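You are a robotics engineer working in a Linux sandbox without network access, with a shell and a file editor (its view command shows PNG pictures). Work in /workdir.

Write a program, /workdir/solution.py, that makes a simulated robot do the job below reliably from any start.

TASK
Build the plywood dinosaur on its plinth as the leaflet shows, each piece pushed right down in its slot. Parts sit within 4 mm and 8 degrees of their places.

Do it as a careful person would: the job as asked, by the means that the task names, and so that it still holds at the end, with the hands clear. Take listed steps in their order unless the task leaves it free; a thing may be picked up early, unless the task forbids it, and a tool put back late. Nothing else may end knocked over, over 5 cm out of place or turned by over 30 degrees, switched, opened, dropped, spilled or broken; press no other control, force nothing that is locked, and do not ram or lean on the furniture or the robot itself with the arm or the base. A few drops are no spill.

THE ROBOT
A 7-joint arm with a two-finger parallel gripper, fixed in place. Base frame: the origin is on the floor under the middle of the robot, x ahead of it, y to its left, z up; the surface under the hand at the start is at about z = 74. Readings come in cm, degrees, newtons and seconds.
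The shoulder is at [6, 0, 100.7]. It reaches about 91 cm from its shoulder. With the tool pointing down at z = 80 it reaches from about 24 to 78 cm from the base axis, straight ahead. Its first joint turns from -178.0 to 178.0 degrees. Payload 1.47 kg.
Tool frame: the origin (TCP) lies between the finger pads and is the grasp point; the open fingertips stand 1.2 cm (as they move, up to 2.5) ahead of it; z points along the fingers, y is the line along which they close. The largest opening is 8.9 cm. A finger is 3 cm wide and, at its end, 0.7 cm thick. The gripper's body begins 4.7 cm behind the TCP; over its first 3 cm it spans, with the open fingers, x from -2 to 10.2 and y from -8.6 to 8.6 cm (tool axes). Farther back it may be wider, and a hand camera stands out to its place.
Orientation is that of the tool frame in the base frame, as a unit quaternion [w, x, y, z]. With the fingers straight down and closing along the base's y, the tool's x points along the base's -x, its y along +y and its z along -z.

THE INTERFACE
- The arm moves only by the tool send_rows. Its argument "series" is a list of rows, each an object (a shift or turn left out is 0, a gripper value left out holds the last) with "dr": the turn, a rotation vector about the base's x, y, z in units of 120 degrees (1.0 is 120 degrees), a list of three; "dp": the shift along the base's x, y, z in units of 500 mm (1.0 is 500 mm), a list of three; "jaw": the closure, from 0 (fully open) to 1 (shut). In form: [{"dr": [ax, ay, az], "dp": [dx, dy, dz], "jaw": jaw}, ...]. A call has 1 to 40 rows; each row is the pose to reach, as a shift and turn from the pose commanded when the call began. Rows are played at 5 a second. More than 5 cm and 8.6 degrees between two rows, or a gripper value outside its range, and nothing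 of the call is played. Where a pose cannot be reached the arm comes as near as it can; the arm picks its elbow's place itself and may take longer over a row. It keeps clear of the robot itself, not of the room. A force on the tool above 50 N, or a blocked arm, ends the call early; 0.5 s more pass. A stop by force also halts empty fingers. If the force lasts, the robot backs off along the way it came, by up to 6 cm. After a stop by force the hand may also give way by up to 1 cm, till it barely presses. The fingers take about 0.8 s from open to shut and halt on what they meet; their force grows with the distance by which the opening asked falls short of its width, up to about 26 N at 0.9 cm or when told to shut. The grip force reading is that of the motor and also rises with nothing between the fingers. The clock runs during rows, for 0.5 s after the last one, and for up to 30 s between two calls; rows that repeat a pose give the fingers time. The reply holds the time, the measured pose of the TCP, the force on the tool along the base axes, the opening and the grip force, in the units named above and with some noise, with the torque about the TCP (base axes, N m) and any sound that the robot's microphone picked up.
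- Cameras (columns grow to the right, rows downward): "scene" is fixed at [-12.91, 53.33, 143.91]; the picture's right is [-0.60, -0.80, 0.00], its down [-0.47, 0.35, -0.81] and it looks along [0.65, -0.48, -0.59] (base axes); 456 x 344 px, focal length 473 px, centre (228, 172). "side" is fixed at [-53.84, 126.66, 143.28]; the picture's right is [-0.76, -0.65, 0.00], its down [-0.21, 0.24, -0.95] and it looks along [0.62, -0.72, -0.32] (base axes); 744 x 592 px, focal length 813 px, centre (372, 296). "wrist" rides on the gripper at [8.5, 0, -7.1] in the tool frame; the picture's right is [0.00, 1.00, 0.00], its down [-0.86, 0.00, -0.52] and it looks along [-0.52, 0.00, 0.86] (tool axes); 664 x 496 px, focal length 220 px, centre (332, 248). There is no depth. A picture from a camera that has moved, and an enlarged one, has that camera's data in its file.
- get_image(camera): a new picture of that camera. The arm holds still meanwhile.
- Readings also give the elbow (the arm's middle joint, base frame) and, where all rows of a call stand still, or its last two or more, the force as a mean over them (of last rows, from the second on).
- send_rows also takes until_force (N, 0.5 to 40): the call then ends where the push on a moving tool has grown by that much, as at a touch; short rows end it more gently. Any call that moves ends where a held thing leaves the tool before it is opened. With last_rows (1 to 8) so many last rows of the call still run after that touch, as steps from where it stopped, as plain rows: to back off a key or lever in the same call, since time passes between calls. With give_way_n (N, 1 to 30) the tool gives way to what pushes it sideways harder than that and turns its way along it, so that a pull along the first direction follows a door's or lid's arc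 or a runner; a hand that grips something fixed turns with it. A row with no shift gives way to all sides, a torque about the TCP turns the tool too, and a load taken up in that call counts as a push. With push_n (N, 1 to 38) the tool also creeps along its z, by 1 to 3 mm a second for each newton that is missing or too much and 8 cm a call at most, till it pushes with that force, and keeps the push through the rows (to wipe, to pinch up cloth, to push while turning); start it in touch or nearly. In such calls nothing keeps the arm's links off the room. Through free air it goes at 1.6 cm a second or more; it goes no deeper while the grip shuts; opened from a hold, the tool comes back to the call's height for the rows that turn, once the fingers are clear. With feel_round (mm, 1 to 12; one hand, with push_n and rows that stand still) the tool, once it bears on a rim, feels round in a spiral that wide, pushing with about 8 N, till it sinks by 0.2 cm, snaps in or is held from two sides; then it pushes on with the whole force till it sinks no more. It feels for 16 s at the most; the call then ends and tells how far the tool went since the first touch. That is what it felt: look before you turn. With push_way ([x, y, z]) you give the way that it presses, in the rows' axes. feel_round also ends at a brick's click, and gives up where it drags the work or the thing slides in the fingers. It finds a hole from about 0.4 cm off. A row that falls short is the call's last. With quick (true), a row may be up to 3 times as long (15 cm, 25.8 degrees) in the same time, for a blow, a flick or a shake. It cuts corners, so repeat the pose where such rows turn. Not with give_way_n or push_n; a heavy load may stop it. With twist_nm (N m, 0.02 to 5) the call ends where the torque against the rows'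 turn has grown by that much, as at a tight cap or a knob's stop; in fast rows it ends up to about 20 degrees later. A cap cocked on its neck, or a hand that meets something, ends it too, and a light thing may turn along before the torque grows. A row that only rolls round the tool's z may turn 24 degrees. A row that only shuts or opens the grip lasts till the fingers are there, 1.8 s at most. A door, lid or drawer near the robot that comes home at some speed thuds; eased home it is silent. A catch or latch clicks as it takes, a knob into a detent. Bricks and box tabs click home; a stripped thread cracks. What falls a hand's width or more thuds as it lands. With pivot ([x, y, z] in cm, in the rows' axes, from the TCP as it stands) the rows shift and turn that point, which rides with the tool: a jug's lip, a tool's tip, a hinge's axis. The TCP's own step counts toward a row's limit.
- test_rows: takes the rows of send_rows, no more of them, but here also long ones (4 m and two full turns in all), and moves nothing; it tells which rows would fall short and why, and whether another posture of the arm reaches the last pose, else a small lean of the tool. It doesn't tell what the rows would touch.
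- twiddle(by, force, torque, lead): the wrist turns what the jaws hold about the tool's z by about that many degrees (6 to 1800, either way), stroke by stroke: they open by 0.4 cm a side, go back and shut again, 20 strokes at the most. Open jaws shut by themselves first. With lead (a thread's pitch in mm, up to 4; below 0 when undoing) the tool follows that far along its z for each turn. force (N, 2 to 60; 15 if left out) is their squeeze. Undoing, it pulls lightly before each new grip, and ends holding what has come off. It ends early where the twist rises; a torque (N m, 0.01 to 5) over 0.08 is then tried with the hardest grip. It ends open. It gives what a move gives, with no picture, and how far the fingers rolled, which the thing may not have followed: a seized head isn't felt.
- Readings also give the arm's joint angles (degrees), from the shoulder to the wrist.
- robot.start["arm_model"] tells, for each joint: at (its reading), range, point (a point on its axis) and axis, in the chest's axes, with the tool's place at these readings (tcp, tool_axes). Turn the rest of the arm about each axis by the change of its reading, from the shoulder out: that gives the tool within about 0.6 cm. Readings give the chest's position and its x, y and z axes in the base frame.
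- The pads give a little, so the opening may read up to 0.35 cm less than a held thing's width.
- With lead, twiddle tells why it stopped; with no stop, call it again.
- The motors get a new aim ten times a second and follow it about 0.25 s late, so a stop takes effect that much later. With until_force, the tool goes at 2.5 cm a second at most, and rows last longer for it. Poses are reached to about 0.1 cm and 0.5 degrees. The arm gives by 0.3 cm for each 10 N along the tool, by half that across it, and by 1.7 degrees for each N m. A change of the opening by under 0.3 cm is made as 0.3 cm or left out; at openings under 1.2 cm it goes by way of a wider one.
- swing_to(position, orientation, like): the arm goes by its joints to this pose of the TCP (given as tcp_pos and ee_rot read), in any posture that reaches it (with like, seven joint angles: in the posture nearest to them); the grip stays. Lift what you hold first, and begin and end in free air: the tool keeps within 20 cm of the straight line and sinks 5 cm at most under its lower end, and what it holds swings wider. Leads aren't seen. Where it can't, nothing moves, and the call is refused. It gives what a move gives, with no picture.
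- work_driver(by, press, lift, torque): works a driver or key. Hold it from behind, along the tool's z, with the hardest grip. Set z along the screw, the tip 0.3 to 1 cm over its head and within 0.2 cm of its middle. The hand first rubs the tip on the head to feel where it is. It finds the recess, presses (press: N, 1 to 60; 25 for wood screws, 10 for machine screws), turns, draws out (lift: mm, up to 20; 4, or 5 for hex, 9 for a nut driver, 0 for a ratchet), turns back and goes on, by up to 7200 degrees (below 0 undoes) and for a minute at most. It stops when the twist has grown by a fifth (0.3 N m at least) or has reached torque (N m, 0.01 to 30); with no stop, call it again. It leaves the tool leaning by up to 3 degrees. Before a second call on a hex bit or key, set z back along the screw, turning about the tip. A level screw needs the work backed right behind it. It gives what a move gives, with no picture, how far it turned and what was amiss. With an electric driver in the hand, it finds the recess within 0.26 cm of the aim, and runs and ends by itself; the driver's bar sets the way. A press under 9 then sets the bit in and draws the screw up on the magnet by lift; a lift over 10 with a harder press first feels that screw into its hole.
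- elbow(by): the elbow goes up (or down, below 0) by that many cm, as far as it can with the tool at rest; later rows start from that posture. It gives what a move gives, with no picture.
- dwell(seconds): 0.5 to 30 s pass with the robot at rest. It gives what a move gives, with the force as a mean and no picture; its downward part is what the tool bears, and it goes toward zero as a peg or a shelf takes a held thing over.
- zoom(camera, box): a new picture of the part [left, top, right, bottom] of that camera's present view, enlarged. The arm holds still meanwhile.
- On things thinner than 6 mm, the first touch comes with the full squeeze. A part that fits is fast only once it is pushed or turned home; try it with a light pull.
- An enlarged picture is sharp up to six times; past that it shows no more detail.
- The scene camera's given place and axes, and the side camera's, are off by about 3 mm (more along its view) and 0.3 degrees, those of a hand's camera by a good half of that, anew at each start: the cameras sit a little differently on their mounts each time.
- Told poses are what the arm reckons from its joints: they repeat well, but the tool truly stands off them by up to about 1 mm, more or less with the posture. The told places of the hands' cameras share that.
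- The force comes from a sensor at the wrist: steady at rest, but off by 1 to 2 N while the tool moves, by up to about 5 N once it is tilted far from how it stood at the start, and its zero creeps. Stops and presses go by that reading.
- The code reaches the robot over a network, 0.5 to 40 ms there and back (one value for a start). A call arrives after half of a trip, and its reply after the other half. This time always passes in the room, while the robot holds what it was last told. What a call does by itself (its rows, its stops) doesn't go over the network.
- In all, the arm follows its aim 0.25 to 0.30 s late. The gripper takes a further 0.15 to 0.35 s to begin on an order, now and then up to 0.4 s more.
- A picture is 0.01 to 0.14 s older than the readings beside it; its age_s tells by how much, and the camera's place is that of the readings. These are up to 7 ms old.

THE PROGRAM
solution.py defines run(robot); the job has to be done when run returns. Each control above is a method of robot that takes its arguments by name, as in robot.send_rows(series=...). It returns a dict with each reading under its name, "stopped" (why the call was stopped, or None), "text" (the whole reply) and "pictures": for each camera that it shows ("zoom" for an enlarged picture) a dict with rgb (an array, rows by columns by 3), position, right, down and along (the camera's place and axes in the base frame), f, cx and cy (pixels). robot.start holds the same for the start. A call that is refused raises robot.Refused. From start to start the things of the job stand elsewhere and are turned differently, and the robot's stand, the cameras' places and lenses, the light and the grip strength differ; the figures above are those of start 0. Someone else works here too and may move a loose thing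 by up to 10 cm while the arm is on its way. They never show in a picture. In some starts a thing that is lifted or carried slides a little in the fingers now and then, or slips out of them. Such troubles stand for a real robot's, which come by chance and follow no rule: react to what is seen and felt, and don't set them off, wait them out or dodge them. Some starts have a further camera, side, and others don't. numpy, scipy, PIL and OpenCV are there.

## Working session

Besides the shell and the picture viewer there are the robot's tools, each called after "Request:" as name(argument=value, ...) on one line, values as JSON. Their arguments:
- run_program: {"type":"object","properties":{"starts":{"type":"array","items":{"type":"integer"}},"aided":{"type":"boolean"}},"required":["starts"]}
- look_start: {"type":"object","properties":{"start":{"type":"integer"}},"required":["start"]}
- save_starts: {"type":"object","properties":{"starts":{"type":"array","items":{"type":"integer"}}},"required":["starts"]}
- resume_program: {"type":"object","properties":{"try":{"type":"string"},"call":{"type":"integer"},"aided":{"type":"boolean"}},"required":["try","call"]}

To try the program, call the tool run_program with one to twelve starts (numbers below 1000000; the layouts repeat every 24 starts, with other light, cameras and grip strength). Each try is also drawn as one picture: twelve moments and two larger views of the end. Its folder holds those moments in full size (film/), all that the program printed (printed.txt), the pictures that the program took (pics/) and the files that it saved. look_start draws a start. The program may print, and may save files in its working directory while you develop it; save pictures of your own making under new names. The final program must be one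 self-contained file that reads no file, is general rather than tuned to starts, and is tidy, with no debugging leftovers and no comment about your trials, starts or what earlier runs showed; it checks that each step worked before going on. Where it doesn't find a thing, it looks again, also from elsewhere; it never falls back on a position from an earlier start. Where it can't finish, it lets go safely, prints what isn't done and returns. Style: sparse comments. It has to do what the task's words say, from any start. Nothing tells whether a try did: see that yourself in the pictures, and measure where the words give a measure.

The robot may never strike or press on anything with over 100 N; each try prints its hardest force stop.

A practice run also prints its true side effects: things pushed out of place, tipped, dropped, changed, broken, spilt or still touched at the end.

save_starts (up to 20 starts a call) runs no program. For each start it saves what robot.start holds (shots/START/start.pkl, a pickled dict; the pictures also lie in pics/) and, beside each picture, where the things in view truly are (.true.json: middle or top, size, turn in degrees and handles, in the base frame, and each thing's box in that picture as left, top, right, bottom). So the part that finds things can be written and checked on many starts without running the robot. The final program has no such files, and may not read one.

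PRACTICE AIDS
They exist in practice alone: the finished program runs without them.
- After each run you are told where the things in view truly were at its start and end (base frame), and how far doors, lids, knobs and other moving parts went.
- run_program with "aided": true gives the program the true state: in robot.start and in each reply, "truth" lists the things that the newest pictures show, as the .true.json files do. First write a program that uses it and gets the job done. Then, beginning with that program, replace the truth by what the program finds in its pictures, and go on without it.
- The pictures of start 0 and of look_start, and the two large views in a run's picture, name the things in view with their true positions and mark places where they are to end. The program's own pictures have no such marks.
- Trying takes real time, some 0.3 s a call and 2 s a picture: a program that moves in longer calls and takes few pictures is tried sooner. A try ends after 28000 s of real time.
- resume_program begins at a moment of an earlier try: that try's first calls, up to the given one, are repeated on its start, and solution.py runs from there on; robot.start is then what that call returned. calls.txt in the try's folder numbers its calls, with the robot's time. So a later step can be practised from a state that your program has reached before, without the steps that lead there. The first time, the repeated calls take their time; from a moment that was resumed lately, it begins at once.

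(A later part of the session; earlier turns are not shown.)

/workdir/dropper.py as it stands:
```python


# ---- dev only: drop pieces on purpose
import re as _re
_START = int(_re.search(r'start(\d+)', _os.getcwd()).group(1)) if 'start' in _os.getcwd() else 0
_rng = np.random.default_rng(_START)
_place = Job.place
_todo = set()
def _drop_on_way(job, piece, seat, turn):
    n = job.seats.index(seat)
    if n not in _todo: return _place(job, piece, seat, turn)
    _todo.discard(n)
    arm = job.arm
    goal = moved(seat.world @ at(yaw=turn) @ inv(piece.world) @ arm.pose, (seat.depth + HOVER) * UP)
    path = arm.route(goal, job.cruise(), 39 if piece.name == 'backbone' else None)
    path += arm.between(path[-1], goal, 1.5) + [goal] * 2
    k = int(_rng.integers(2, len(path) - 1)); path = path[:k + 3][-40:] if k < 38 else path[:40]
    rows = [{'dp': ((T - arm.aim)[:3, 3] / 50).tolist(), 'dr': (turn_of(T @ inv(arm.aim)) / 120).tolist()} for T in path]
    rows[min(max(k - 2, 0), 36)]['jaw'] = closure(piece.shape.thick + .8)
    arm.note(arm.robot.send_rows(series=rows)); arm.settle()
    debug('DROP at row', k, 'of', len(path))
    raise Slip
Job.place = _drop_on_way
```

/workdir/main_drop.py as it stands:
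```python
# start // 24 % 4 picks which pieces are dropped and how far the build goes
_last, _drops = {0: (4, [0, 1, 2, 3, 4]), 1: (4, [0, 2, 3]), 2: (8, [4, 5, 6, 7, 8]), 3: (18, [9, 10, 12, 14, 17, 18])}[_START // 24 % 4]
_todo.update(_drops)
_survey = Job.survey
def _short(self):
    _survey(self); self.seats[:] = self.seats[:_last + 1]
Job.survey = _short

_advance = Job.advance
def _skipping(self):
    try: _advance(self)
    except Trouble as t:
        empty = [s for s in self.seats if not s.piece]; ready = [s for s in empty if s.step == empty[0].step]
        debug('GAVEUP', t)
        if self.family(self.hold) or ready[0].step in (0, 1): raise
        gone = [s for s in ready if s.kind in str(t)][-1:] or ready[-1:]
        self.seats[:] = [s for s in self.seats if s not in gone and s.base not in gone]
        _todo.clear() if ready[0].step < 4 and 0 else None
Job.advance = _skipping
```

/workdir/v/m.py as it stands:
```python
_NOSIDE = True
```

```bash
cd /workdir && cat src/l_job.py
```

```text
# ---------------------------------------------------------------- the job

HOVER = 1.6


class Job(Rescuer):
    def __init__(self, robot):
        super().__init__(robot)
        self.crowded, self.failures = True, 0
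        self.gripped, self.source, self.sure = 0.0, None, True

    def look(self, piece, root, frame):
        """Fits a group from close by; tells whether it is where it was thought to be."""
        views = self.eyes.close_up(frame, piece, self.bodies)
        before = self.hold.local, root.world, piece.local
        self.fit(views, root)
        debug('  fit hold', offset(before[0], self.hold.local), 'root', offset(before[1], root.world)[[0, 1, 2, 5]], 'piece', offset(before[2], piece.local), scores(self, views, piece, root), show=(views, self.bodies))
        group = self.family(root)
        return views, match(views[:1], group, self.bodies) > 0.42 or match(views, group, self.bodies) > 0.6

    def take(self, piece, G):
        """Looks at a piece from just above and grips it; tells whether it is between the fingers."""
        arm, root = self.arm, self.root(piece)
        debug('take', piece.name, apply(G, [0, 0, TIP]), G[:3, 2], arm.polar(piece.world @ G))
        top = apply(piece.world, piece.shape.corners)[:, 2].max()
        rise = top + 2.5 - apply(piece.world @ G, [0, 0, TIP])[2]
        arm.travel(moved(piece.world @ G, rise * UP), self.cruise(piece.world @ G), opening(piece))
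        views, there = self.look(piece, root, self.around(piece, 3))
        if not (there and self.shows(views, piece)):
            place = piece.middle
            self.relocate(root)
            self.crowded = True
            if there and not piece.loose and np.linalg.norm(piece.middle - place) < 0.5:
                self.find(piece, place, True)
            return False
        arm.settle()
        arm.line(moved(piece.world @ G, (rise - 1.5) * UP))
        if not arm.line(piece.world @ G, 0.5, until_force=4):
            return False
        arm.grip(0)
        if abs(arm.width - piece.shape.thick) > 0.3:
            arm.grip(opening(piece))
            return False
        return True

    def lift(self, piece, G):
        arm, self.sure = self.arm, not piece.loose
        self.hold.local = at(z=TIP - 1) @ inv(pose(turn=turn_of(G)))
        piece.parent, piece.local = self.hold, inv(G @ self.hold.local)
        self.gripped, self.source = arm.width, arm.pose
        arm.line(moved(arm.aim, 1.5 * UP), 0.6)
        shift = self.way_out(piece)
        if shift.any():
            debug('WAYOUT', shift)
            arm.line(moved(arm.aim, shift), 0.4, until_force=3)

    def let_go(self, piece):
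        self.arm.grip(piece.shape.thick + 1.2)
        self.arm.line(moved(self.arm.aim, 5 * UP), 1.5, rest=1)

    def slide(self, root, shift):
        arm = self.arm
        piece, G = self.handle(root, shift)
        if G is None or not self.take(piece, G):
            return False
        start = arm.pose
        arm.line(moved(arm.aim, shift), 0.4, until_force=14)
        root.local = moved(root.local, (arm.pose - start)[:3, 3] * [1, 1, 0])
        debug('slid', (arm.pose - start)[:3, 3], arm.force)
        self.let_go(piece)
        views = self.eyes.close_up(self.around(root, 2), root, self.bodies)
        search(views, self.family(root), self.bodies, root, (0.8, 0.8, 0, 0, 0, 5), 2.5)
        self.fit(views, root)
        debug('  now off by', root.middle - self.origins[root], scores(self, views, piece, root), show=(views, self.bodies))
        return True

    def make_room(self):
        """Slides a rack a little where a piece is out of reach or would end up under the dinosaur."""
        self.crowded = False
        for rack in [b for b in self.bodies if b.name in ('rib rack', 'plate rack')]:
            for _ in range(3):
                roots, shift = self.best_shift(rack)
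                if not roots or np.linalg.norm(shift) < 0.5:
                    break
                all(self.slide(root, shift) for root in roots)

    def present(self, piece, goal):
        """Shows the held piece's face to a fixed camera, if its hold is in doubt or would be ill seen at the goal."""
        arm, eyes, now = self.arm, self.eyes, self.arm.pose
        radius, bearing, _, roll, _, pitch, _ = arm.polar(goal)
        changes = np.array(list(itertools.product((0, -20, 20), range(-90, 91, 30), (0, -25, 25))))
        poses = [arm.from_polar([min(radius, 52), bearing + b, 0, roll + r, lean, pitch, 0]) for b, r, lean in changes]
        poses = np.array([moved(T, self.cruise(T) * UP) for T in poses] + [goal])
        worths = []
        for arm.hand.local in poses:
            worths.append(max(eyes.worth(camera, piece, []) for camera in eyes.fixed))
        arm.hand.local = now
        merit = worths[:-1] * (1 - np.abs(changes) @ [0.008, 0.001, 0.005]) * np.isfinite(self.strain(poses[:-1], 0))
        if merit.max() > (1.5 * worths[-1] if self.sure else 0):
            T, before = poses[np.argmax(merit)], self.hold.local
            arm.travel(T, max(self.cruise(), T[2, 3]))
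            views = eyes.close_up(self.around(piece, 3), piece, self.bodies)
            self.fit_hold(views)
            debug('  presented', changes[np.argmax(merit)], np.array([merit.max(), worths[-1]]), offset(before, self.hold.local), scores(self, views, piece, piece)[:4], show=(views, self.bodies))

    def home(self, piece, T):
        """The hand's pose that puts the held piece at T."""
        return T @ inv(piece.world) @ self.arm.pose

    def align(self, piece, seat, turn):
        """Brings the held piece just over its slot, and gives the hand's pose with the piece home."""
        arm, root = self.arm, self.root(seat.base.piece)
        hover, unseen = seat.depth + HOVER, 0
        for attempt in range(8):
            goal = moved(self.home(piece, seat.world @ at(yaw=turn)), hover * UP)
            if np.linalg.norm((goal - arm.pose)[:2, 3]) > 2 or np.linalg.norm(offset(arm.pose, goal)[3:]) > 15:
                arm.travel(goal, self.cruise(goal), radius=39 if piece.name == 'backbone' else None,
                           touch=seat.touch + 1)
            else:
                arm.line(goal, 1.0, rest=1, until_force=seat.touch + 1)
            if abs(arm.width - self.gripped) > 0.3 + 0.2 * (self.gripped - piece.shape.thick):
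                raise Slip('the %s slipped from the fingers' % piece.name)
            frame = np.vstack([self.around(piece, 1), apply(seat.world, piece.shape.corners) - UP])
            views, there = self.look(piece, root, frame)
            arm.settle()
            if not there:
                self.relocate(root)
                self.crowded = True
            elif not self.shows(views, piece) and unseen < 2:
                debug('UNSEEN')
                hover, unseen = hover + 1.5, unseen + 1
            else:
                home = self.home(piece, seat.world @ at(yaw=turn))
                error = offset(arm.pose, moved(home, hover * UP))
                if np.linalg.norm(error[:3]) < 0.45 and np.linalg.norm(error[3:]) < 2 + 0.8 * attempt:
                    return home
        raise Misfit('the %s could not be lined up with its slot' % piece.name)

    def insert(self, home, seat, height):
        """Lowers the piece into its slot from a height, and works it in with small circles where it catches."""
        arm = self.arm
        step, sink = (0.06, 0.15) if seat.delicate else (0.15, 0.3)

        def gap():
            return (arm.pose - home)[2, 3]

        calm = arm.force
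        if not arm.line(moved(home, height * UP), 0.3, rest=2, until_force=seat.touch + 1) and gap() > seat.depth:
            return False
        radii, last = [0.14, 0.2, 0.28], np.inf
        for _ in range(7):
            arm.line(moved(arm.aim, -(gap() + (0 if seat.delicate else 0.2)) * UP), step, rest=1,
                     until_force=seat.touch)
            debug('  gap', (arm.pose - home)[:3, 3], arm.force - calm)
            stalled = last - gap() < 0.25
            radii = radii[1:] if stalled else radii
            if gap() < (0.55 if stalled else 0.22) or not radii:
                break
            last, centre = gap(), arm.aim
            turns = np.linspace(0, 1, 25)[1:]
            end = moved(centre, -sink * UP)
            arm.play([moved(centre, apply(at(yaw=1080 * k), [radii[0], 0, -sink * k])) for k in turns] + [end] * 2)
            debug('  wiggled %.2f' % radii[0], (arm.pose - home)[:3, 3], arm.force - calm)
            arm.line(moved(end, 0.015 * (arm.force - calm)))
        return gap() < 0.55

    def place(self, piece, seat, turn):
        arm = self.arm
        for _ in range(4):
            if piece.name != 'backbone':
                self.present(piece, moved(self.home(piece, seat.world @ at(yaw=turn)), (seat.depth + HOVER) * UP))
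            home = self.align(piece, seat, turn)
            if self.insert(home, seat, seat.depth + 0.3):
                piece.put(seat.base.piece, seat.world)
                seat.piece = piece
                return self.let_go(piece)
            debug('NOT IN')
            arm.line(moved(arm.aim, (seat.depth + HOVER - (arm.pose - home)[2, 3]) * UP), 0.5)
            self.sure = False
        raise Misfit('the %s does not go into its slot' % piece.name)

    def amiss(self, views, seats, lax=1.0):
        """Fits the pieces of these seats one by one, and gives the seats where they don't sit or aren't seen."""
        found = []
        for seat in seats:
            seat.piece.local = seat.local
            self.fit_either(views, seat.piece, IN_SLOT, (0, 0, 0, *seat.play, 0), (0.2, 0, 1.3, 0, 5, 0, 0))
            seat.seen = any(self.shows(views, piece) for piece in self.family(seat.piece))
            debug('  scores', seat.kind, scores(self, views, seat.piece, seat.piece)[:2 * len(views)])
            if not (seat.seen and seat.sits(lax)):
                found.append(seat)
        debug('AMISS' if found else 'seated', [s.kind for s in found], show=(views, self.bodies))
        return found

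    def inspect(self, seats, lax):
        """Like amiss, from all round."""
        plinth = self.bodies[0]
        for _ in range(3):
            frame = np.vstack([self.around(seat.piece, 2) for seat in seats])
            views = self.look_round(frame.mean(0), 0, frame)
            self.fit(views, plinth)
            if match(views, self.family(plinth), self.bodies) > 0.45:
                return self.amiss(views, seats, lax)
            self.relocate(plinth)
        raise Trouble('the dinosaur could not be checked')

    def press(self, seat):
        """Grips a piece that stands proud or askew, or one that sits on it, and works it down."""
        debug('PRESS', seat.kind, offset(seat.world, seat.piece.world))
        for piece in self.family(seat.piece):
            G = self.plan(piece, [piece.world], seat.push_x * (piece is seat.piece))[1]
            if G is not None and self.take(piece, G):
                home = seat.world @ inv(seat.piece.world) @ self.arm.pose
                self.insert(home, seat, max((self.arm.pose - home)[2, 3], 0) + 0.3)
                seat.piece.local = seat.piece.rest = seat.local
                return self.let_go(piece)

    def retrieve(self, piece, place, close=False):
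        """Finds a piece that has got away; one that has dropped into a slot of its own is pressed down there."""
        self.find(piece, place, close)
        for seat in self.seats:
            if seat.catch(piece):
                return self.press(seat)

    def mend(self, seats):
        """Looks these seats over and presses down what doesn't sit; a piece that has left its seat is found."""
        for lax in (1.0, 1.15, 1.3, 1.45):
            wrong = self.inspect(seats, lax)
            if not wrong:
                return
            seat = wrong[0]
            debug('MEND', seat.kind, seat.seen)
            if seat.seen:
                self.press(seat)
            elif not self.family(seat.piece)[1:]:
                self.retrieve(seat.piece, seat.piece.middle, True)
            if not seat.piece:
                return
        raise Trouble('the %s does not sit right' % seat.kind)

    def withdraw(self, width, back):
        self.arm.grip(width)
        self.arm.line(back, 0.5, until_force=4)
        self.arm.line(moved(self.arm.aim, 4 * UP), 1.5)

    def scoop(self, piece, scoop):
        """Gets a loose piece between the pads and lifts it; tells whether that worked."""
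        arm, G = self.arm, scoop.pinch.G
        debug('SCOOP', piece.name, scoop.angle, TIP - scoop.pinch.near, G[:3, 2], arm.polar(piece.world @ G @ scoop.ready))
        above = moved(piece.world @ G @ scoop.ready, 2.5 * UP)
        if not (arm.travel(above, self.cruise(above), scoop.width) and self.spot(piece)):
            return False
        arm.settle()
        F = piece.world @ G
        ready = F @ scoop.ready
        arm.line(moved(ready, 0.7 * UP), 0.6, rest=1, until_force=3)
        arm.settle()
        if not arm.line(ready, 0.1, rest=1, until_force=2):
            short = (arm.pose - ready)[2, 3] + 0.1
            debug('  short', short)
            if short > 0.6:
                return False
            F = moved(F, short * UP)
            arm.line(F @ scoop.ready)
        arm.line(F @ scoop.under, 0.2, rest=1, until_force=3)
        arm.grip(0)
        arm.line(F @ scoop.raised, 0.3, rest=1)
        if abs(arm.width - piece.shape.thick) > 0.3:
            self.withdraw(scoop.width, arm.aim @ at(z=-2.5))
            return False
        self.lift(piece, G)
        return True

    def clasp(self, piece, width, G):
        """Grips a lying piece by its rim with the very fingertips and lifts it; tells whether that worked."""
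        arm, wide = self.arm, min(width + 1.4, 8.9)
        debug('CLASP', piece.name, width, G[:3, 3], G[:3, 1], arm.polar(piece.world @ G))
        above = moved(piece.world @ G @ at(z=-2.5), UP)
        if not (arm.travel(above, self.cruise(above), wide) and self.spot(piece)):
            return False
        arm.settle()
        H = piece.world @ G
        arm.line(H @ at(z=-2.5), rest=1)
        arm.settle()
        # The fingertips come forward as they close.
        stroke = finger_tip(width) - finger_tip(wide)
        arm.line(H @ at(z=stroke - piece.shape.thick - 0.3), 0.5, until_force=3)
        arm.line(H @ at(z=stroke + 0.25), 0.1, rest=1, until_force=2)
        deep = offset(H, arm.pose)[2] - stroke
        debug('  deep', deep)
        if deep > -0.4:
            arm.line(H @ at(z=min(deep, 0.15) - 0.08), rest=1)
            arm.grip(0)
            if abs(arm.width - width) < 0.5 + 0.1 * width:
                self.lift(piece, G)
                return True
        self.withdraw(wide, H @ at(z=-2.5))
        return False

    def set_down(self, home):
        """Lowers the held piece till it touches, with the hand at about home."""
        arm = self.arm
        arm.line(moved(home, 0.6 * UP), 0.4, until_force=3)
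        arm.line(moved(home, -0.8 * UP), 0.1, until_force=2)
        debug('  set down', (arm.pose - home)[:3, 3])
        arm.line(moved(arm.aim, 0.04 * UP))

    def carry(self, piece, width, G, T, base=None):
        """Carries a loose piece by its rim to the pose T, by sight if that is on a base's edge;
        tells whether it is there."""
        arm = self.arm
        if not self.clasp(piece, width, G):
            return False
        if base:
            self.set_down(self.align(piece, Seat(piece.name, footing(base), inv(base.world) @ T, 0.2), 0))
        else:
            arm.travel(moved(T @ G, 1.5 * UP), self.cruise(T @ G))
            self.set_down(T @ G)
        self.set_loose(piece, moved(piece.world, (T - piece.world)[2, 3] * UP))
        self.withdraw(min(width + 1.4, 8.9), moved(arm.aim, UP))
        return self.spot(piece)

    def tip_over(self, piece, home):
        """Lays the pinched piece on its face."""
        arm = self.arm
        debug('TIP', piece.name, arm.polar(home))
        arm.travel(moved(home, 1.5 * UP), self.cruise(home))
        self.set_down(home)
        self.set_loose(piece, piece.world)
        self.withdraw(piece.shape.thick + 1.2, arm.aim @ at(z=-3.5))

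    def bring_out(self, piece, whim):
        """Moves a loose piece into the open in any way that it can be had; tells whether it is known to be there."""
        noise = [whim * self.rng.random() + (0 if p.far > TIP + 1.8 else np.inf) for p in pinches(piece.shape)]
        cost, scoop, _ = self.best_scoop(piece, np.array(noise))
        home = self.tipping(piece, scoop.pinch.G) if scoop else None
        carry = self.best_clearing(piece, whim) if home is None or abs(piece.world[2, 1]) > 0.7 else None
        if carry:
            debug('BRING', carry[2][:3, 3])
            return self.carry(piece, *carry)
        if home is None:
            raise Blocked('the fallen %s cannot be gripped where it lies' % piece.name)
        if self.scoop(piece, scoop):
            self.tip_over(piece, home)
        return False

    def rescue(self, piece, seat):
        """Takes one step toward holding a loose piece fit for its seat; gives the turn at the seat once it does.
        A piece that lies flat is first laid on a base with its edge sticking out, and one that is hemmed in
        or the wrong way up is first brought into the open. Each failure varies the choices more."""
        whim = self.failures
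        costs, turns = self.seatable(piece, seat)
        costs += whim * self.rng.random(len(costs))
        cost, scoop, i = self.best_scoop(piece, costs)
        berth = self.best_berth(piece, costs, whim) if cost > 5 and piece.shape.thick < 1 else (np.inf,)
        debug('rescue', cost, berth[0], dump=(self, piece, seat))
        if berth[0] + 3 < cost:
            known = self.carry(piece, *berth[1:])
        elif not scoop:
            known = self.bring_out(piece, whim)
        elif self.scoop(piece, scoop):
            return turns[i]
        else:
            known = False
        if not known:
            self.find(piece, piece.middle, True)
            self.failures += 1

    def fetch(self, seat):
        """One try at getting hold of a piece for a seat, fallen ones first: the piece and its turn at the seat."""
        spares = self.spares(seat)
        for piece in [b for b in spares if b.loose]:
            try:
                return piece, self.rescue(piece, seat)
            except Blocked:
                if len(spares) == 1:
                    raise
        _, piece, G, turn = self.choose(seat)
        if G is None:
            raise Blocked('no grasp suits the %s' % piece.name)
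        if not self.take(piece, G):
            return piece, None
        self.lift(piece, G)
        return piece, turn

    def fill(self, seat):
        """Brings a piece to a seat, whatever happens to it on the way, and sees that it sits."""
        self.failures = 0
        for _ in range(16):
            try:
                if self.crowded:
                    self.make_room()
                piece, turn = self.fetch(seat)
                if turn is None:
                    continue
                self.place(piece, seat, turn)
                views, _ = self.look(piece, self.bodies[0], self.around(piece, 2))
                doubtful = self.amiss(views, [s for s in (seat.base, seat) if s.base])
                return self.mend(doubtful) if doubtful else None
            except Slip:
                debug('SLIPPED', self.arm.pose[:3, 3], self.arm.width)
                for piece in self.family(self.hold):
                    self.retrieve(piece, self.arm.pose[:3, 3])
                if seat.piece:
                    return self.mend([seat])
            except Misfit:
                piece = self.family(self.hold)[0]
                home = self.tipping(piece, inv(piece.world) @ self.arm.pose)
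                if home is None or self.failures > 5:
                    raise
                self.failures += 3
                self.tip_over(piece, home)
                self.find(piece, piece.middle, True)
        raise Blocked('the %s could not be picked up' % seat.kind)

    def advance(self):
        """Fills one seat of the leaflet's first unfinished step."""
        empty = [seat for seat in self.seats if seat.piece is None]
        ready = [seat for seat in empty if seat.step == empty[0].step]
        for seat in ready[:-1]:
            debug('=====', seat.kind)
            with contextlib.suppress(Blocked):
                return self.fill(seat)
        debug('=====', ready[-1].kind)
        self.fill(ready[-1])

    def build(self):
        self.survey()
        for _ in range(2 * len(self.seats)):
            if not all(seat.piece for seat in self.seats):
                self.advance()
                continue
            debug('===== final')
            self.mend(self.seats)
            if all(seat.piece for seat in self.seats):
                return
        raise Trouble('pieces keep coming out')

    def stand_clear(self):
        """Sets down what the hand holds where it came from, and rises."""
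        arm = self.arm
        if self.family(self.hold):
            with contextlib.suppress(Trouble, Slip):
                arm.travel(moved(self.source, -UP), self.cruise(self.source))
            arm.grip(arm.width + 1.2)
        arm.line(moved(arm.aim, max(self.cruise() - arm.aim[2, 3], 0) * UP), 2.0)


def run(robot):
    job = Job(robot)
    try:
        job.build()
        print('The dinosaur is built.')
    except (Trouble, Slip, robot.Refused) as trouble:
        debug('TROUBLE', trouble)
        print('Not finished: %s.' % trouble)
        print('Still to be fitted:', ', '.join(s.kind for s in job.seats if not s.piece) if job.seats else 'all')
    job.stand_clear()
```

```bash
cd /workdir && (cat dropper.py main_drop.py > v/m.py; sh build.sh dev v/m.py); cat src/a_head.py src/b_shape.py src/c_kit.py
```

```text
"""Builds the plywood dinosaur. Lengths are in cm, angles in degrees, forces in N."""
import contextlib
import functools
import itertools

import cv2
import numpy as np
from scipy import ndimage
from scipy.spatial import ConvexHull
from scipy.spatial.transform import Rotation

UP = np.array([0.0, 0.0, 1.0])


# ---------------------------------------------------------------- geometry

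def unit(v):
    v = np.asarray(v, float)
    return v / (np.linalg.norm(v, axis=-1, keepdims=True) + 1e-12)


def pose(shift=(0, 0, 0), turn=(0, 0, 0)):
    T = np.eye(4)
    T[:3, :3] = Rotation.from_rotvec(np.array(turn, float), degrees=True).as_matrix()
    T[:3, 3] = shift
    return T


def at(x=0.0, y=0.0, z=0.0, yaw=0.0):
    return pose((x, y, z), (0, 0, yaw))


def inv(T):
    U = np.eye(4)
    U[:3, :3] = T[:3, :3].T
    U[:3, 3] = -T[:3, :3].T @ T[:3, 3]
    return U


def apply(T, points):
    return np.asarray(points, float) @ T[:3, :3].T + T[:3, 3]


def turn_of(T):
    return Rotation.from_matrix(T[:3, :3]).as_rotvec(degrees=True)


def offset(A, B):
    """Shift and turn that take A to B, in A's axes."""
    D = inv(A) @ B
    return np.r_[D[:3, 3], turn_of(D)]


def heading(v):
    return float(np.degrees(np.arctan2(v[1], v[0])))


def wrap(angle):
    return (angle + 180.0) % 360.0 - 180.0


def moved(T, shift):
    U = T.copy()
    U[..., :3, 3] += shift
    return U


def cheapest(costs, test):
    """The index of the lowest cost that passes the test, which takes many indices at once, or None."""
    order = np.argsort(costs, axis=None)[:np.isfinite(costs).sum()]
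    for part in np.split(order, [40, 200, *range(600, len(order), 600)]):
        index = np.unravel_index(part, costs.shape)
        passed = test(*index)
        if passed.any():
            return tuple(i[passed][0] for i in index)


class Shape:
    """An outline in the x-z plane, extruded along y, with the mouths of slots on its top."""

    def __init__(self, outline, thick, colour=None, mouths=()):
        o = np.array(outline, float)
        if np.sum(o[:, 0] * np.roll(o[:, 1], -1) - o[:, 1] * np.roll(o[:, 0], -1)) < 0:
            o = o[::-1]
        self.outline, self.thick, self.colour = o, thick, colour
        self.low = np.array([o[:, 0].min(), -thick / 2, o[:, 1].min()])
        self.high = np.array([o[:, 0].max(), thick / 2, o[:, 1].max()])
        self.middle = (self.low + self.high) / 2
        self.corners = np.array(list(itertools.product(*zip(self.low, self.high))))
        self.symmetric = bool(abs(self.middle[0]) < 0.01)
        v = np.c_[o[:, 0], np.zeros(len(o)), o[:, 1]]
        w = np.roll(v, -1, 0)
        rim = unit(np.cross(w - v, [0, -1, 0]))
        side = np.tile([0.0, 1.0, 0.0], (len(o), 1))
        half = side * thick / 2
        sharp = np.sum(rim * np.roll(rim, 1, 0), 1) < 0.9
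        edges = [np.c_[v + half, w + half, rim, side, np.ones(len(o))],
                 np.c_[v - half, w - half, rim, -side, np.ones(len(o))],
                 np.c_[v - half, v + half, rim, np.roll(rim, 1, 0), sharp]]
        for (x, y, dx, dy), (extra, deep) in itertools.product(mouths, ((0.32, 0), (0.04, 0.14))):
            c = np.array([[x + i * (dx + extra) / 2, y + j * (dy + extra) / 2, self.high[2] - deep]
                          for i, j in ((-1, -1), (1, -1), (1, 1), (-1, 1))])
            edges.append(np.c_[c, np.roll(c, -1, 0), np.tile(3 * UP, (4, 2)), np.ones(4)])
        self.edges = np.vstack(edges)
        self.rim = rim
        self.cache = {}

    def edge_points(self, step):
        """Points along all edges: place, tangent, the two faces' normals, sharpness."""
        step = 2 ** (round(2 * np.log2(max(step, 0.06))) / 2)
        if step not in self.cache:
            a, b = self.edges[:, :3], self.edges[:, 3:6]
            count = np.round(np.linalg.norm(b - a, axis=1) / step).astype(int)
            e = np.repeat(np.arange(len(a)), count)
            s = np.concatenate([(np.arange(n) + 0.5) / n for n in count if n])[:, None]
            self.cache[step] = np.c_[a[e] + s * (b - a)[e], unit(b - a)[e], self.edges[e, 6:]]
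        return self.cache[step]

    def face_points(self, step=None):
        """Points spread over all faces, with their normals."""
        size = self.high - self.low
        step = step or np.sqrt((size[0] * size[2] + size[0] * size[1]) / 160)
        if ('faces', step) not in self.cache:
            x, z = np.meshgrid(*[np.arange(self.low[i] + step / 2, self.high[i], step) for i in (0, 2)])
            flat = np.c_[x.ravel(), z.ravel()]
            flat = flat[self.contains(flat)]
            rows = [np.c_[flat[:, 0], np.full(len(flat), s * self.thick / 2), flat[:, 1],
                          np.tile([0, s, 0], (len(flat), 1))] for s in (-1, 1)]
            across = max(1, round(self.thick / step))
            for a, b, n in zip(self.outline, np.roll(self.outline, -1, 0), self.rim):
                along = round(np.linalg.norm(b - a) / step)
                for i, j in itertools.product(range(along), range(across)):
                    p = a + (b - a) * (i + 0.5) / along
                    rows.append([[p[0], ((j + 0.5) / across - 0.5) * self.thick, p[1], *n]])
            self.cache['faces', step] = np.vstack(rows)
        return self.cache['faces', step]

    def contains(self, flat):
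        a, b = self.outline, np.roll(self.outline, -1, 0)
        x, z = flat[:, :1], flat[:, 1:]
        spans = (a[:, 1] > z) != (b[:, 1] > z)
        cut = a[:, 0] + (z - a[:, 1]) * (b - a)[:, 0] / ((b - a)[:, 1] + 1e-12)
        return np.sum(spans & (x < cut), 1) % 2 == 1

    def blocks(self, points, eye):
        """Which lines from points to the eye (own axes) pass through the shape."""
        ray = eye - points + 1e-9
        s0, s1 = (self.low - points) / ray, (self.high - points) / ray
        enter = np.maximum(np.minimum(s0, s1).max(1), 0)
        leave = np.minimum(np.maximum(s0, s1).min(1), 1)
        hit = enter < leave
        if len(self.outline) > 4 and hit.any():
            p = (points + enter[:, None] * ray)[hit][:, ::2]
            d = ((leave - enter)[:, None] * ray)[hit][:, None, ::2]
            a = self.outline[None] - p[:, None]
            e = (np.roll(self.outline, -1, 0) - self.outline)[None]
            det = d[..., 0] * e[..., 1] - d[..., 1] * e[..., 0] + 1e-15
            s = (a[..., 0] * e[..., 1] - a[..., 1] * e[..., 0]) / det
            t = (a[..., 0] * d[..., 1] - a[..., 1] * d[..., 0]) / det
            hit[hit] = np.any((s > 0) & (s < 1) & (t > 0) & (t < 1), 1) | self.contains(p + d[:, 0] / 2)
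        return hit


def mirrored(half):
    return half + [(-x, z) for x, z in half[::-1] if x]


def block(length, width, height, colour=None, mouths=()):
    """A box on the table; its lowest edges are lost in shadow and left out."""
    shape = Shape([(-length / 2, 0), (length / 2, 0), (length / 2, height), (-length / 2, height)],
                  width, colour, mouths)
    shape.edges = shape.edges[np.maximum(shape.edges[:, 2], shape.edges[:, 5]) > 0]
    return shape


class Body:
    """A thing, or a bare frame, whose pose is kept relative to a parent."""

    def __init__(self, name, shape=None, parent=None, local=None):
        self.name, self.shape, self.parent = name, shape, parent
        self.local = self.rest = np.eye(4) if local is None else local

    @property
    def world(self):
        return self.local if self.parent is None else self.parent.world @ self.local

    @property
    def middle(self):
        return apply(self.world, self.shape.middle)

    @property
    def loose(self):
        return self.parent.name == 'loose'

    def put(self, parent, world):
        self.parent = parent
        self.local = self.rest = inv(parent.world) @ world

    def chain(self):
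        return [self] + (self.parent.chain() if self.parent else [])


# ---------------------------------------------------------------- the kit

PLY = 0.6


def notch(depth, z=0.0):
    return [(0, z + depth), (0.32, z + depth), (0.32, z + 0.14), (0.46, z)]


def leg(inner, outer, arch, shoulder):
    return Shape(mirrored([
        (0, 4.7), (arch, 4.5), (inner - 0.1, 3.4), (inner, 0.1), (inner + 0.1, 0), (outer - 0.1, 0),
        (outer, 0.1), (outer, 1.8), (outer + 0.4, 4.2), (outer + 0.4, 5), (outer - 0.1, 6.8), (shoulder, 8),
        (1.2, 8.1), (0.47, 7.97), (0.32, 7.8), (0.32, 6.4), (0, 6.4)]), PLY, 'leg')


def rib_top(z):
    return [(2.5, z - 0.4), (2.26, z - 0.32), (2.12, z - 0.44), (2.12, z - 1.3), (1.48, z - 1.3),
            (1.48, z - 0.23), (1.3, z), (0, z)]


def easel(width, length, lean, depth):
    """A board that leans back, and the space of its prop; only the board's edges show."""
    top = (length * np.sin(np.radians(lean)), length * np.cos(np.radians(lean)) + 0.6)
    shape = Shape([(0, 0.6), (depth, 0.6), top], width, 'print')
    shape.edges = shape.edges[np.maximum(shape.edges[:, 0], shape.edges[:, 3]) < depth]
    return shape


SHAPES = {
    'narrow leg': leg(1.9, 3.3, 1.1, 2.2),
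    'wide leg': leg(2.5, 4.3, 1.7, 3.0),
    'fern': Shape(mirrored([
        (0, 0), (0.8, 0), (0.9, 0.1), (0.9, 1.6), (2.2, 2.6), (2.8, 3.8), (2.8, 4.1), (2, 3.9), (1.9, 5.7),
        (0.8, 4.4), (0.6, 5.7), (0, 6.6)]), PLY, 'teal'),
    'backbone': Shape([
        (-15.9, 4.5), (-15.8, 4.6), (-14.2, 4.6), (-14.1, 4.5), (-14.1, 3.1), (-12, 3.1), (-10, 4.1),
        (-7.5, 5.6), (-5.46, 6.64), (-5.32, 6.57), (-5.32, 5.3), (-4.68, 5.3), (-4.68, 6.9), (-4.54, 7.1),
        (-2.5, 8), (-0.46, 8.48), (-0.32, 8.4), (-0.32, 7), (0.32, 7), (0.32, 8.56), (0.46, 8.7), (2.5, 9),
        (4.54, 9), (4.68, 8.86), (4.68, 7.4), (5.32, 7.4), (5.32, 8.82), (5.46, 8.95), (7.5, 8.7),
        (9.54, 8.12), (9.68, 7.96), (9.68, 6.4), (10.32, 6.4), (10.32, 7.75), (10.46, 7.85), (13.5, 6.8),
        (16.54, 6.12), (16.68, 5.94), (16.68, 5), (17.32, 5), (17.32, 5.78), (17.46, 5.9), (20.74, 5.82),
        (20.88, 5.67), (20.88, 4.8), (21.52, 4.8), (21.52, 5.64), (21.66, 5.78), (24.7, 5.5), (24.7, 5),
        (21.7, 3.6), (18, 3.1), (14.5, 2.4), (11.7, 1.2), (9.7, 0), (7.96, 0), (7.82, 0.14), (7.82, 1.4),
        (7.18, 1.4), (7.18, 0.14), (7.04, 0), (-7.04, 0), (-7.18, 0.14), (-7.18, 1.4), (-7.82, 1.4),
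        (-7.82, 0.14), (-7.96, 0), (-8.7, 0), (-11, 0.6), (-14.7, 1), (-15.9, 1.8)], PLY, 'birch'),
    'head': Shape([
        (-4.8, 0.7), (-4.5, 0.2), (-3.8, 0), (1.5, 0), (1.9, 0.7), (1.9, 2.1), (1.3, 3), (0.2, 3.4),
        (-1.2, 3.2), (-2.76, 2.32), (-4.4, 1.9), (-4.8, 1.3)], 1.84, 'green'),
    'small rib': Shape(mirrored(notch(1.4, 2.4) + [
        (1.5, 2.4), (2.2, 1.6), (2.5, 0), (3.4, 0), (4, 2.2), (4, 3), (3.2, 5.2)] + rib_top(7)), PLY, 'birch'),
    'large rib': Shape(mirrored(notch(1.4, 3.8) + [
        (1.5, 3.8), (3.1, 3), (3.4, 0), (4.3, 0), (4.9, 3.6), (4.9, 4.4), (4.1, 6.6)] + rib_top(8.4)),
        PLY, 'green'),
    'yellow plate': Shape(mirrored(notch(1) + [
        (1.2, 0), (1.7, 2.2), (1.7, 2.5), (1.25, 3.25), (0.4, 4.3), (0, 4.5)]), PLY, 'yellow'),
    'orange plate': Shape(mirrored(notch(1) + [
        (1.2, 0), (2.1, 2.2), (2.1, 2.5), (1.6, 3.95), (0.4, 5.4), (0, 5.6)]), PLY, 'orange'),
    'tail spikes': Shape(mirrored(notch(1) + [
        (1.2, 0), (2.7, 6.05), (2.7, 6.4), (2.4, 6.3), (0.8, 3.7), (0, 3.5)]), PLY, 'red'),
    'plinth': block(29, 13, 2, 'blue', [
        (-10, 2.6, PLY, 1.4), (-10, -2.6, PLY, 1.4), (5, 3.4, PLY, 1.8), (5, -3.4, PLY, 1.8),
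        (11.8, -4.2, 1.8, PLY)]),
    'rib rack': block(23.5, 17, 2, 'rack'),
    'plate rack': block(20.5, 20, 1.8, 'rack'),
    'backbone rack': block(28, 6, 1.8, 'rack'),
    'leaflet': easel(42, 29.7, 30.5, 17),
}

# What each rack holds: kind, x, y and the height of its foot.
STOCK = {
    'rib rack': [('narrow leg', -6, 6.5, 0.8), ('wide leg', 5.5, 6.5, 0.8),
                 ('large rib', -5.8, 0, 0.8), ('large rib', 5.8, 0, 0.8),
                 ('small rib', -5.5, -6.5, 0.8), ('small rib', 5.5, -6.5, 0.8)],
    'plate rack': [('yellow plate', -7.5, -8.25, 0.9), ('orange plate', 0, -8.25, 0.9),
                   ('yellow plate', 7.5, -8.25, 0.9), ('orange plate', -7.5, -2.75, 0.9),
                   ('yellow plate', 0, -2.75, 0.9), ('orange plate', 7.5, -2.75, 0.9),
                   ('yellow plate', -7.5, 2.75, 0.9), ('orange plate', 0, 2.75, 0.9),
                   ('tail spikes', 7.5, 2.75, 0.9), ('fern', -3.75, 8.25, 0.9), ('tail spikes', 3.75, 8.25, 0.9)],
    'backbone rack': [('backbone', 1.2, 0, 0.9)],
}

# Mean and spread of ln(R/G), ln(B/G) and ln(G), less those of the table top.
COLOURS = {
    'table': ((0.0, 0.0, -0.15), (0.04, 0.05, 0.45)),
    'blue': ((-0.09, 0.12, -0.15), (0.03, 0.035, 0.4)),
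    'green': ((-0.31, -0.46, -0.7), (0.09, 0.13, 0.5)),
    'rack': ((0.26, -0.25, -0.8), (0.05, 0.07, 0.4)),
    'birch': ((0.15, -0.24, -0.45), (0.04, 0.055, 0.35)),
    'leg': ((0.35, -0.42, -0.95), (0.055, 0.09, 0.45)),
    'yellow': ((0.22, -0.87, -0.65), (0.06, 0.25, 0.5)),
    'orange': ((0.6, -0.62, -1.05), (0.1, 0.18, 0.5)),
    'red': ((0.72, -0.09, -1.45), (0.2, 0.09, 0.55)),
    'teal': ((-0.56, -0.02, -1.0), (0.18, 0.07, 0.55)),
}


def finger_tip(width):
    return np.sqrt(5.5 ** 2 - (width / 2 - 0.9) ** 2) - 3.0


def hand_screens(T, width):
    """Fingers and palm, a little oversize, as shapes that hide things from a camera."""
    w, tip = width / 2 + 0.02, finger_tip(width)
    pad = Shape([(w, tip + 0.1), (w + 0.8, tip + 0.1), (w + 0.8, tip - 3.9), (w, tip - 3.9)], 3.4)
    link = Shape([(w + 0.5, tip - 0.6), (w + 1.5, tip - 0.6), (w + 1.5, tip - 3), (w + 2.4, tip - 3.5),
                  (w + 5.6, -5), (w + 5.6, -9), (w, -9), (w, tip - 3.5)], 2.6)
    palm = Shape([(-2.2, -4.6), (2.2, -4.6), (3.6, -10), (4, -22), (-6, -22), (-6, -8), (-2.8, -8)], 11)
    return [(palm, T)] + [(s, T @ at(yaw=a)) for s in (pad, link) for a in (90, -90)]
```

```bash
cd /workdir && cat src/ka_rescue.py src/k_plan.py
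```

```text
# ---------------------------------------------------------------- plans for a piece that has fallen

def about(point, turn):
    return pose(point, turn) @ pose(-np.array(point))


class Scoop:
    """A pinch for which the lower finger first slips under the piece's edge and tips it up by an angle.
    All poses are the hand's, in the frame that it would have if it simply gripped the piece where it lies."""

    def __init__(self, pinch, angle, side, thick):
        self.pinch, self.angle = pinch, angle
        deep, a = TIP - pinch.near, np.radians(angle)
        self.width = thick / np.cos(a) + deep * np.tan(a) + (0.9 if angle else 1.6)
        drop = 0.9 * (self.width - thick) / 2 if angle else 0
        turn = (side * angle, 0, 0)
        self.under = about((0, -side * thick / 2, pinch.near), turn) @ at(y=side * drop)
        self.ready = at(z=-deep * np.cos(a) - 0.6) @ self.under
        self.raised = about((0, -side * thick / 2, pinch.far), turn)


class Rescuer(Planner):
    def seatable(self, piece, seat):
        """For each pinch, the cost of seating the piece with it, and the turn at the seat."""
        options = pinches(piece.shape)
        poses = np.array([p.G for p in options])
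        costs = np.array([p.cost_at(seat) for p in options]) + [
            self.strain(seat.world @ at(yaw=turn) @ poses, 7) for turn in seat.turns]
        there = self.relief([piece])
        for cost, turn in zip(costs, seat.turns):
            i = np.flatnonzero(np.isfinite(cost))
            cost[i[~there.admits(seat.world @ at(yaw=turn) @ poses[i] @ at(z=0.3), piece.shape.thick + 1.2)]] = np.inf
        return costs.min(0), np.array(seat.turns)[costs.argmin(0)]

    def scoopable(self, relief, scoop, frames):
        """The strain of a scoop at each of the frames, infinite where the hand has no room."""
        stages = [frames @ S for S in (scoop.under, scoop.ready, scoop.raised)]
        strain = self.strain(stages[0], 12) + np.where(stages[0][:, 2, 2] < -0.55, 0, np.inf)
        for poses in stages:
            i = np.flatnonzero(np.isfinite(strain))
            strain[i[~relief.admits(poses[i], scoop.width, TIP - 0.15, True)]] = np.inf
        return strain

    def best_scoop(self, piece, costs):
        """The best way to get the piece between the pads from where it lies: cost, scoop, the pinch's number."""
        options, relief = pinches(piece.shape), self.relief([piece])
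        frames = piece.world @ np.array([p.G for p in options])
        slope = np.degrees(np.arcsin(np.abs(frames[:, 2, 1]).clip(0, 1)))
        angles = np.array([0, 15, 25, 35, 45, 52])[:, None]
        steep = -frames[:, 2, 2] * np.cos(np.radians(angles)) + np.abs(frames[:, 2, 1]) * np.sin(np.radians(angles))
        totals = costs + [p.cost for p in options] + angles / 30 + 3 * (1 - steep)
        totals[(steep < 0.55) | ((angles > 0) & (slope < 40)) | ((angles > 25) & (piece.shape.thick > 1))] = np.inf
        for k, i in zip(*np.unravel_index(np.argsort(totals, axis=None)[:1500], totals.shape)):
            scoop = Scoop(options[i], angles[k, 0], np.sign(frames[i, 2, 1]), piece.shape.thick)
            if np.isfinite(totals[k, i]) and np.isfinite(self.scoopable(relief, scoop, frames[i:i + 1])[0]):
                return totals[k, i], scoop, i
        return np.inf, None, 0

    def berths(self, piece, pinch, side, relief):
        """Places where the piece can lie on a base with the pinch's edge sticking out, ready to be scooped:
        cost, the piece's pose and the base. side tells which finger is the upper one."""
        shape, found = piece.shape, []
        jut = min(pinch.centre - pinch.near - 0.6, 3.4)
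        lying = pose((0, 0, shape.thick / 2), (0, 90, 0)) @ at(z=-jut - pinch.near, yaw=side * 90)
        points = apply(inv(pinch.G), shape.face_points(0.3)[:, :3] * [1, 0, 1])
        for base, quarter in itertools.product(self.bases() if jut > 1.15 else [], range(4)):
            depth, length = base.shape.high[:2][::(-1) ** quarter]
            edge = base.world @ at(z=base.shape.high[2], yaw=90 * quarter) @ at(-depth)
            along = np.arange(-(length // 1) + 1, length // 1)
            frames = np.array([edge @ at(y=y) @ lying for y in along])
            strain = self.scoopable(relief, Scoop(pinch, 45, side, shape.thick), frames)
            for y, F, cost in zip(along, frames, strain):
                p = apply(at(y=y) @ lying, points)
                borne = p[(p[:, 0] > 0) & (p[:, 0] < 2 * depth) & (np.abs(p[:, 1]) < length), :2]
                if np.isfinite(cost) and len(borne) > 9 and relief.clears(F[None], points, self.floor)[0]:
                    hull = cv2.convexHull(np.float32(borne))
                    margin = cv2.pointPolygonTest(hull, tuple(p.mean(0)[:2]), True)
                    if margin > 0.3 and borne[:, 0].max() > p[:, 0].max() - 0.7:
                        lean = F[:3, 2] @ unit((F[:3, 3] - self.arm.shoulder) * [1, 1, 0])
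                        found.append((cost - 0.5 * lean + 0.3 / margin + 0.03 * abs(y), F @ inv(pinch.G), base))
        return found

    def claspable(self, relief, hands, width):
        """The strain of a clasp at each of the hand's poses, infinite where it has no room."""
        strain = self.strain(hands, 11) + np.where(hands[:, 2, 2] < -0.6, 0, np.inf)
        for poses in (hands, hands @ at(z=-2.5)):
            i = np.flatnonzero(np.isfinite(strain))
            strain[i[~relief.admits(poses[i], min(width + 1.4, 8.9), finger_tip(width) - 0.55, True)]] = np.inf
        return strain

    def holds(self, piece, relief, whim):
        """The clasps that suit a piece where it lies, cheapest first: cost, width, grasp."""
        found = [(cost + whim * self.rng.random() + self.claspable(relief, piece.world @ G[None], width)[0], width, G)
                 for cost, width, both in clasps(piece.shape) for G in [both[int(piece.world[2, 1] < 0)]]]
        return sorted([h for h in found if np.isfinite(h[0])], key=lambda h: h[0])

    def best_carry(self, relief, holds, places, costs, limit=np.inf):
        """The cheapest pair of a clasp and a place, if any is under the limit: cost, width, grasp, place's number."""
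        best = None
        for cost, width, G in holds:
            if len(places) and cost + min(costs) < limit:
                totals = cost + self.claspable(relief, np.array(places) @ G, width) + costs
                if totals.min() < limit:
                    limit = totals.min()
                    best = (limit, width, G, np.argmin(totals))
        return best

    def best_berth(self, piece, costs, whim):
        """The best way to carry a lying piece by its rim to a berth: cost, width, grasp, the piece's pose, base."""
        relief, options = self.relief([piece]), pinches(piece.shape)
        holds = self.holds(piece, relief, whim)
        costs = costs + [p.cost if p.near > 1 else np.inf for p in options]
        best = (np.inf,)
        for k in np.argsort(costs)[:200]:
            if not holds or costs[k] + holds[0][0] + 0.5 >= best[0]:
                break
            berths = self.berths(piece, options[k], np.sign(piece.world[2, 1] * options[k].G[1, 1]), relief)
            carry = self.best_carry(relief, holds, [b[1] for b in berths], [costs[k] + b[0] for b in berths], best[0])
            if carry:
                best = carry[:3] + berths[carry[3]][1:]
        return best

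    def clearings(self, piece, relief, attitudes):
        """Poses among the bases where a piece can be set down in one of some attitudes with room round it,
        and their costs."""
        square = np.ones((17, 17), np.uint8)
        even = cv2.dilate(relief.fine, square) - cv2.erode(relief.fine, square) < 0.1
        room = np.where(relief.fine < self.floor + 0.3, relief.room(self.floor + 0.3), relief.room(self.floor + 2.3))
        i, j = 8 * np.array(np.nonzero((even & (room > 2))[::8, ::8]))
        spots = np.c_[relief.corner + relief.CELL * np.c_[i, j], relief.fine[i, j]]
        out = (spots - self.arm.shoulder) * [1, 1, 0]
        prices = 30 / (room[i, j].clip(0, 12) + 1) + np.abs(np.linalg.norm(out, axis=1) - 50) / 6
        prices[~self.within(spots, -2)] = np.inf
        poses, costs = [], []
        points = piece.shape.face_points(0.4)[:, :3]
        for R in attitudes:
            p = apply(R, points)
            rest = at(*-p.mean(0)[:2], -p[:, 2].min()) @ R
            for k, yaw in itertools.product(np.argsort(prices)[:40], range(0, 360, 30)):
                poses.append(at(*spots[k], yaw) @ rest)
                costs.append(prices[k] + 0.7 * poses[-1][:3, 2] @ unit(out[k]))
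        poses = np.array(poses)
        return poses, np.where(relief.under(moved(poses, 0.15 * UP), points, relief.near), costs, np.inf)

    def best_clearing(self, piece, whim):
        """The best way to carry a lying piece by its rim into the open, if any: width, grasp, the piece's pose.
        A piece that is thick enough is stood up there."""
        relief = self.relief([piece])
        holds = self.holds(piece, relief, whim)
        for R in [np.eye(4)] * (piece.shape.thick > 1) + [pose(turn=(90 * np.sign(piece.world[2, 1]), 0, 0))]:
            places, costs = self.clearings(piece, relief, [R])
            carry = self.best_carry(relief, holds, places, costs + whim * self.rng.random(len(costs)))
            if carry:
                return carry[1], carry[2], places[carry[3]]

    def tipping(self, piece, G):
        """The hand's pose in the open from which a pinched piece sinks onto its face when let go, if any."""
        relief = self.relief([piece])
        places, costs = self.clearings(piece, relief, [pose(turn=(a, 0, 0)) @ DOWN @ inv(G) for a in (42, -42)])
        hands = places @ G
        best = cheapest(costs + self.strain(hands, 11), lambda i: relief.admits(hands[i], piece.shape.thick + 1.2))
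        return hands[best] if best else None


# ---------------------------------------------------------------- thinking ahead

LEEWAY = 4.2
AWKWARD = 6.0


def opening(piece):
    return piece.shape.thick + 2.0


class Planner(Scene):
    def relief(self, without):
        return Relief([b for b in self.bodies if not set(without) & set(b.chain())], self.bodies[0].middle, self.floor)

    def strain(self, poses, rise):
        """The arm's strain; infinite, too, where the wrist would leave the kit's space, which is known to be free."""
        free = self.within(poses[:, :3, 3] - WRIST_BACK * poses[:, :3, 2], 5, [self.arm.shoulder[:2]])
        inward = -np.sum(poses[:, :2, 2] * unit(poses[:, :2, 3] - self.arm.shoulder[:2]), 1)
        return np.where(free, self.arm.strain(poses, rise) + 4 * np.maximum(inward - 0.17, 0), np.inf)

    def plan(self, piece, goals, push_x=0.0, moving=None):
        """The cheapest grasp that suits the piece's place and one of the goals: cost, grasp, goal's number."""
        costs, poses = grasps(piece.shape, push_x)
        costs = costs + self.strain(piece.world @ poses, 9.5) / 2
        totals = np.array([costs + self.strain(T @ poses, 7) for T in goals])
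        here = Relief([b for b in self.bodies if b is not piece], piece.middle, self.floor)
        there = self.relief([moving or piece])

        def test(k, i):
            free = here.admits(piece.world @ poses[i], opening(piece))
            free[free] = there.admits(np.array(goals)[k[free]] @ poses[i[free]], piece.shape.thick + 1.2)
            return free

        best = cheapest(totals, test)
        return (totals[best], poses[best[1]], best[0]) if best else (np.inf, None, 0)

    def overhung(self, piece):
        """Whether something stands in the way of lifting the piece straight up."""
        relief = self.relief([self.root(piece)])
        return not relief.clears(piece.world[None], piece.shape.face_points(0.4)[:, :3], self.floor + 2.3)[0]

    def way_out(self, piece):
        """The shortest level shift after which the held piece can rise freely."""
        shifts = np.array([at(*apply(at(yaw=a), [r / 2, 0, 0])) for r in range(13) for a in range(0, 360, 20)])
        relief = self.relief([piece])
        free = relief.clears(shifts @ piece.world, piece.shape.face_points(0.4)[:, :3], self.floor + 2.3)
        free[1:] &= relief.admits(shifts[1:] @ self.arm.pose, self.arm.width, finger_tip(self.arm.width))
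        return shifts[np.argmax(free), :3, 3]

    def spares(self, seat):
        return [b for b in self.bodies if b.name == seat.kind and all(s.piece is not b for s in self.seats)]

    def choose(self, seat):
        """The piece that is easiest to bring to a seat: cost, piece, grasp and the turn at the seat."""
        options = []
        for piece in [seat.piece] if seat.piece else self.spares(seat):
            goals = [seat.world @ at(yaw=turn) for turn in seat.turns]
            cost, G, k = (np.inf, None, 0) if piece.loose else self.plan(piece, goals, seat.push_x)
            options.append((cost + 10 * self.overhung(piece), piece, G, seat.turns[k]))
        return min(options, key=lambda o: o[0])

    def rehearse(self, rack):
        """Builds the rest in thought; gives the cost of the most awkward grasp at this rack."""
        saved = [(b, b.parent, b.local) for b in self.bodies]
        empty = [seat for seat in self.seats if seat.piece is None]
        worst = 0.0
        for seat in empty:
            piece = self.spares(seat)[0]
            if self.root(piece) is rack:
                cost, piece = self.choose(seat)[:2]
                worst = max(worst, min(cost, 20))
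            seat.piece, piece.parent, piece.local = piece, seat.base.piece, seat.local
        for seat in empty:
            seat.piece = None
        for body, parent, local in saved:
            body.parent, body.local = parent, local
        return worst

    def free_to_slide(self, roots, shift):
        points = np.vstack([apply(b.world, b.shape.face_points(0.5)[:, :3]) for r in roots for b in self.family(r)])
        steps = np.array([at(*shift * k) for k in (0.5, 1)])
        return self.relief(roots).clears(steps, points, self.floor + 0.1).all()

    def best_shift(self, rack):
        """What to slide and by how much, within the rack's leeway, so that all its pieces can be had."""
        best = (self.rehearse(rack) - 0.7, [], None)
        debug('rehearsed', rack.name, '%.1f' % (best[0] + 0.7))
        if best[0] < AWKWARD - 0.7:
            return best[1:]
        head = [b for b in self.bodies if b.name == 'head' and b.parent is self.table]
        inward = heading(self.arm.shoulder - rack.middle)
        aside = rack.middle - self.bodies[0].middle
        before = rack.local
        for far, angle in itertools.product((LEEWAY, 0.7 * LEEWAY), sorted(range(-100, 101, 20), key=abs)):
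            shift = (self.origins[rack] - rack.middle + apply(at(yaw=inward + angle), [far, 0, 0])) * [1, 1, 0]
            roots = [rack] if self.free_to_slide([rack], shift) else head + [rack]
            if best[0] < 4.5 or (abs(angle) > 50 and shift @ aside < 0) or not self.free_to_slide(roots, shift):
                continue
            rack.local = moved(before, shift)
            cost = self.rehearse(rack) + 0.5 * (len(roots) - 1)
            rack.local = before
            if cost < best[0]:
                best = (cost, roots, shift)
        debug('best shift', '%.1f' % best[0], [r.name for r in best[1]], best[2])
        return best[1:]

    def handle(self, root, shift):
        """The piece and grasp by which a group is best slid."""
        options = []
        for piece in self.family(root)[1:] or [root]:
            cost, G, _ = self.plan(piece, [moved(piece.world, shift)], moving=root)
            lever = abs(np.cross(piece.middle - root.middle, unit(shift))[2])
            options.append((cost + 0.3 * lever + 20 * self.overhung(piece), piece, G))
        return min(options, key=lambda o: o[0])[1:]
```

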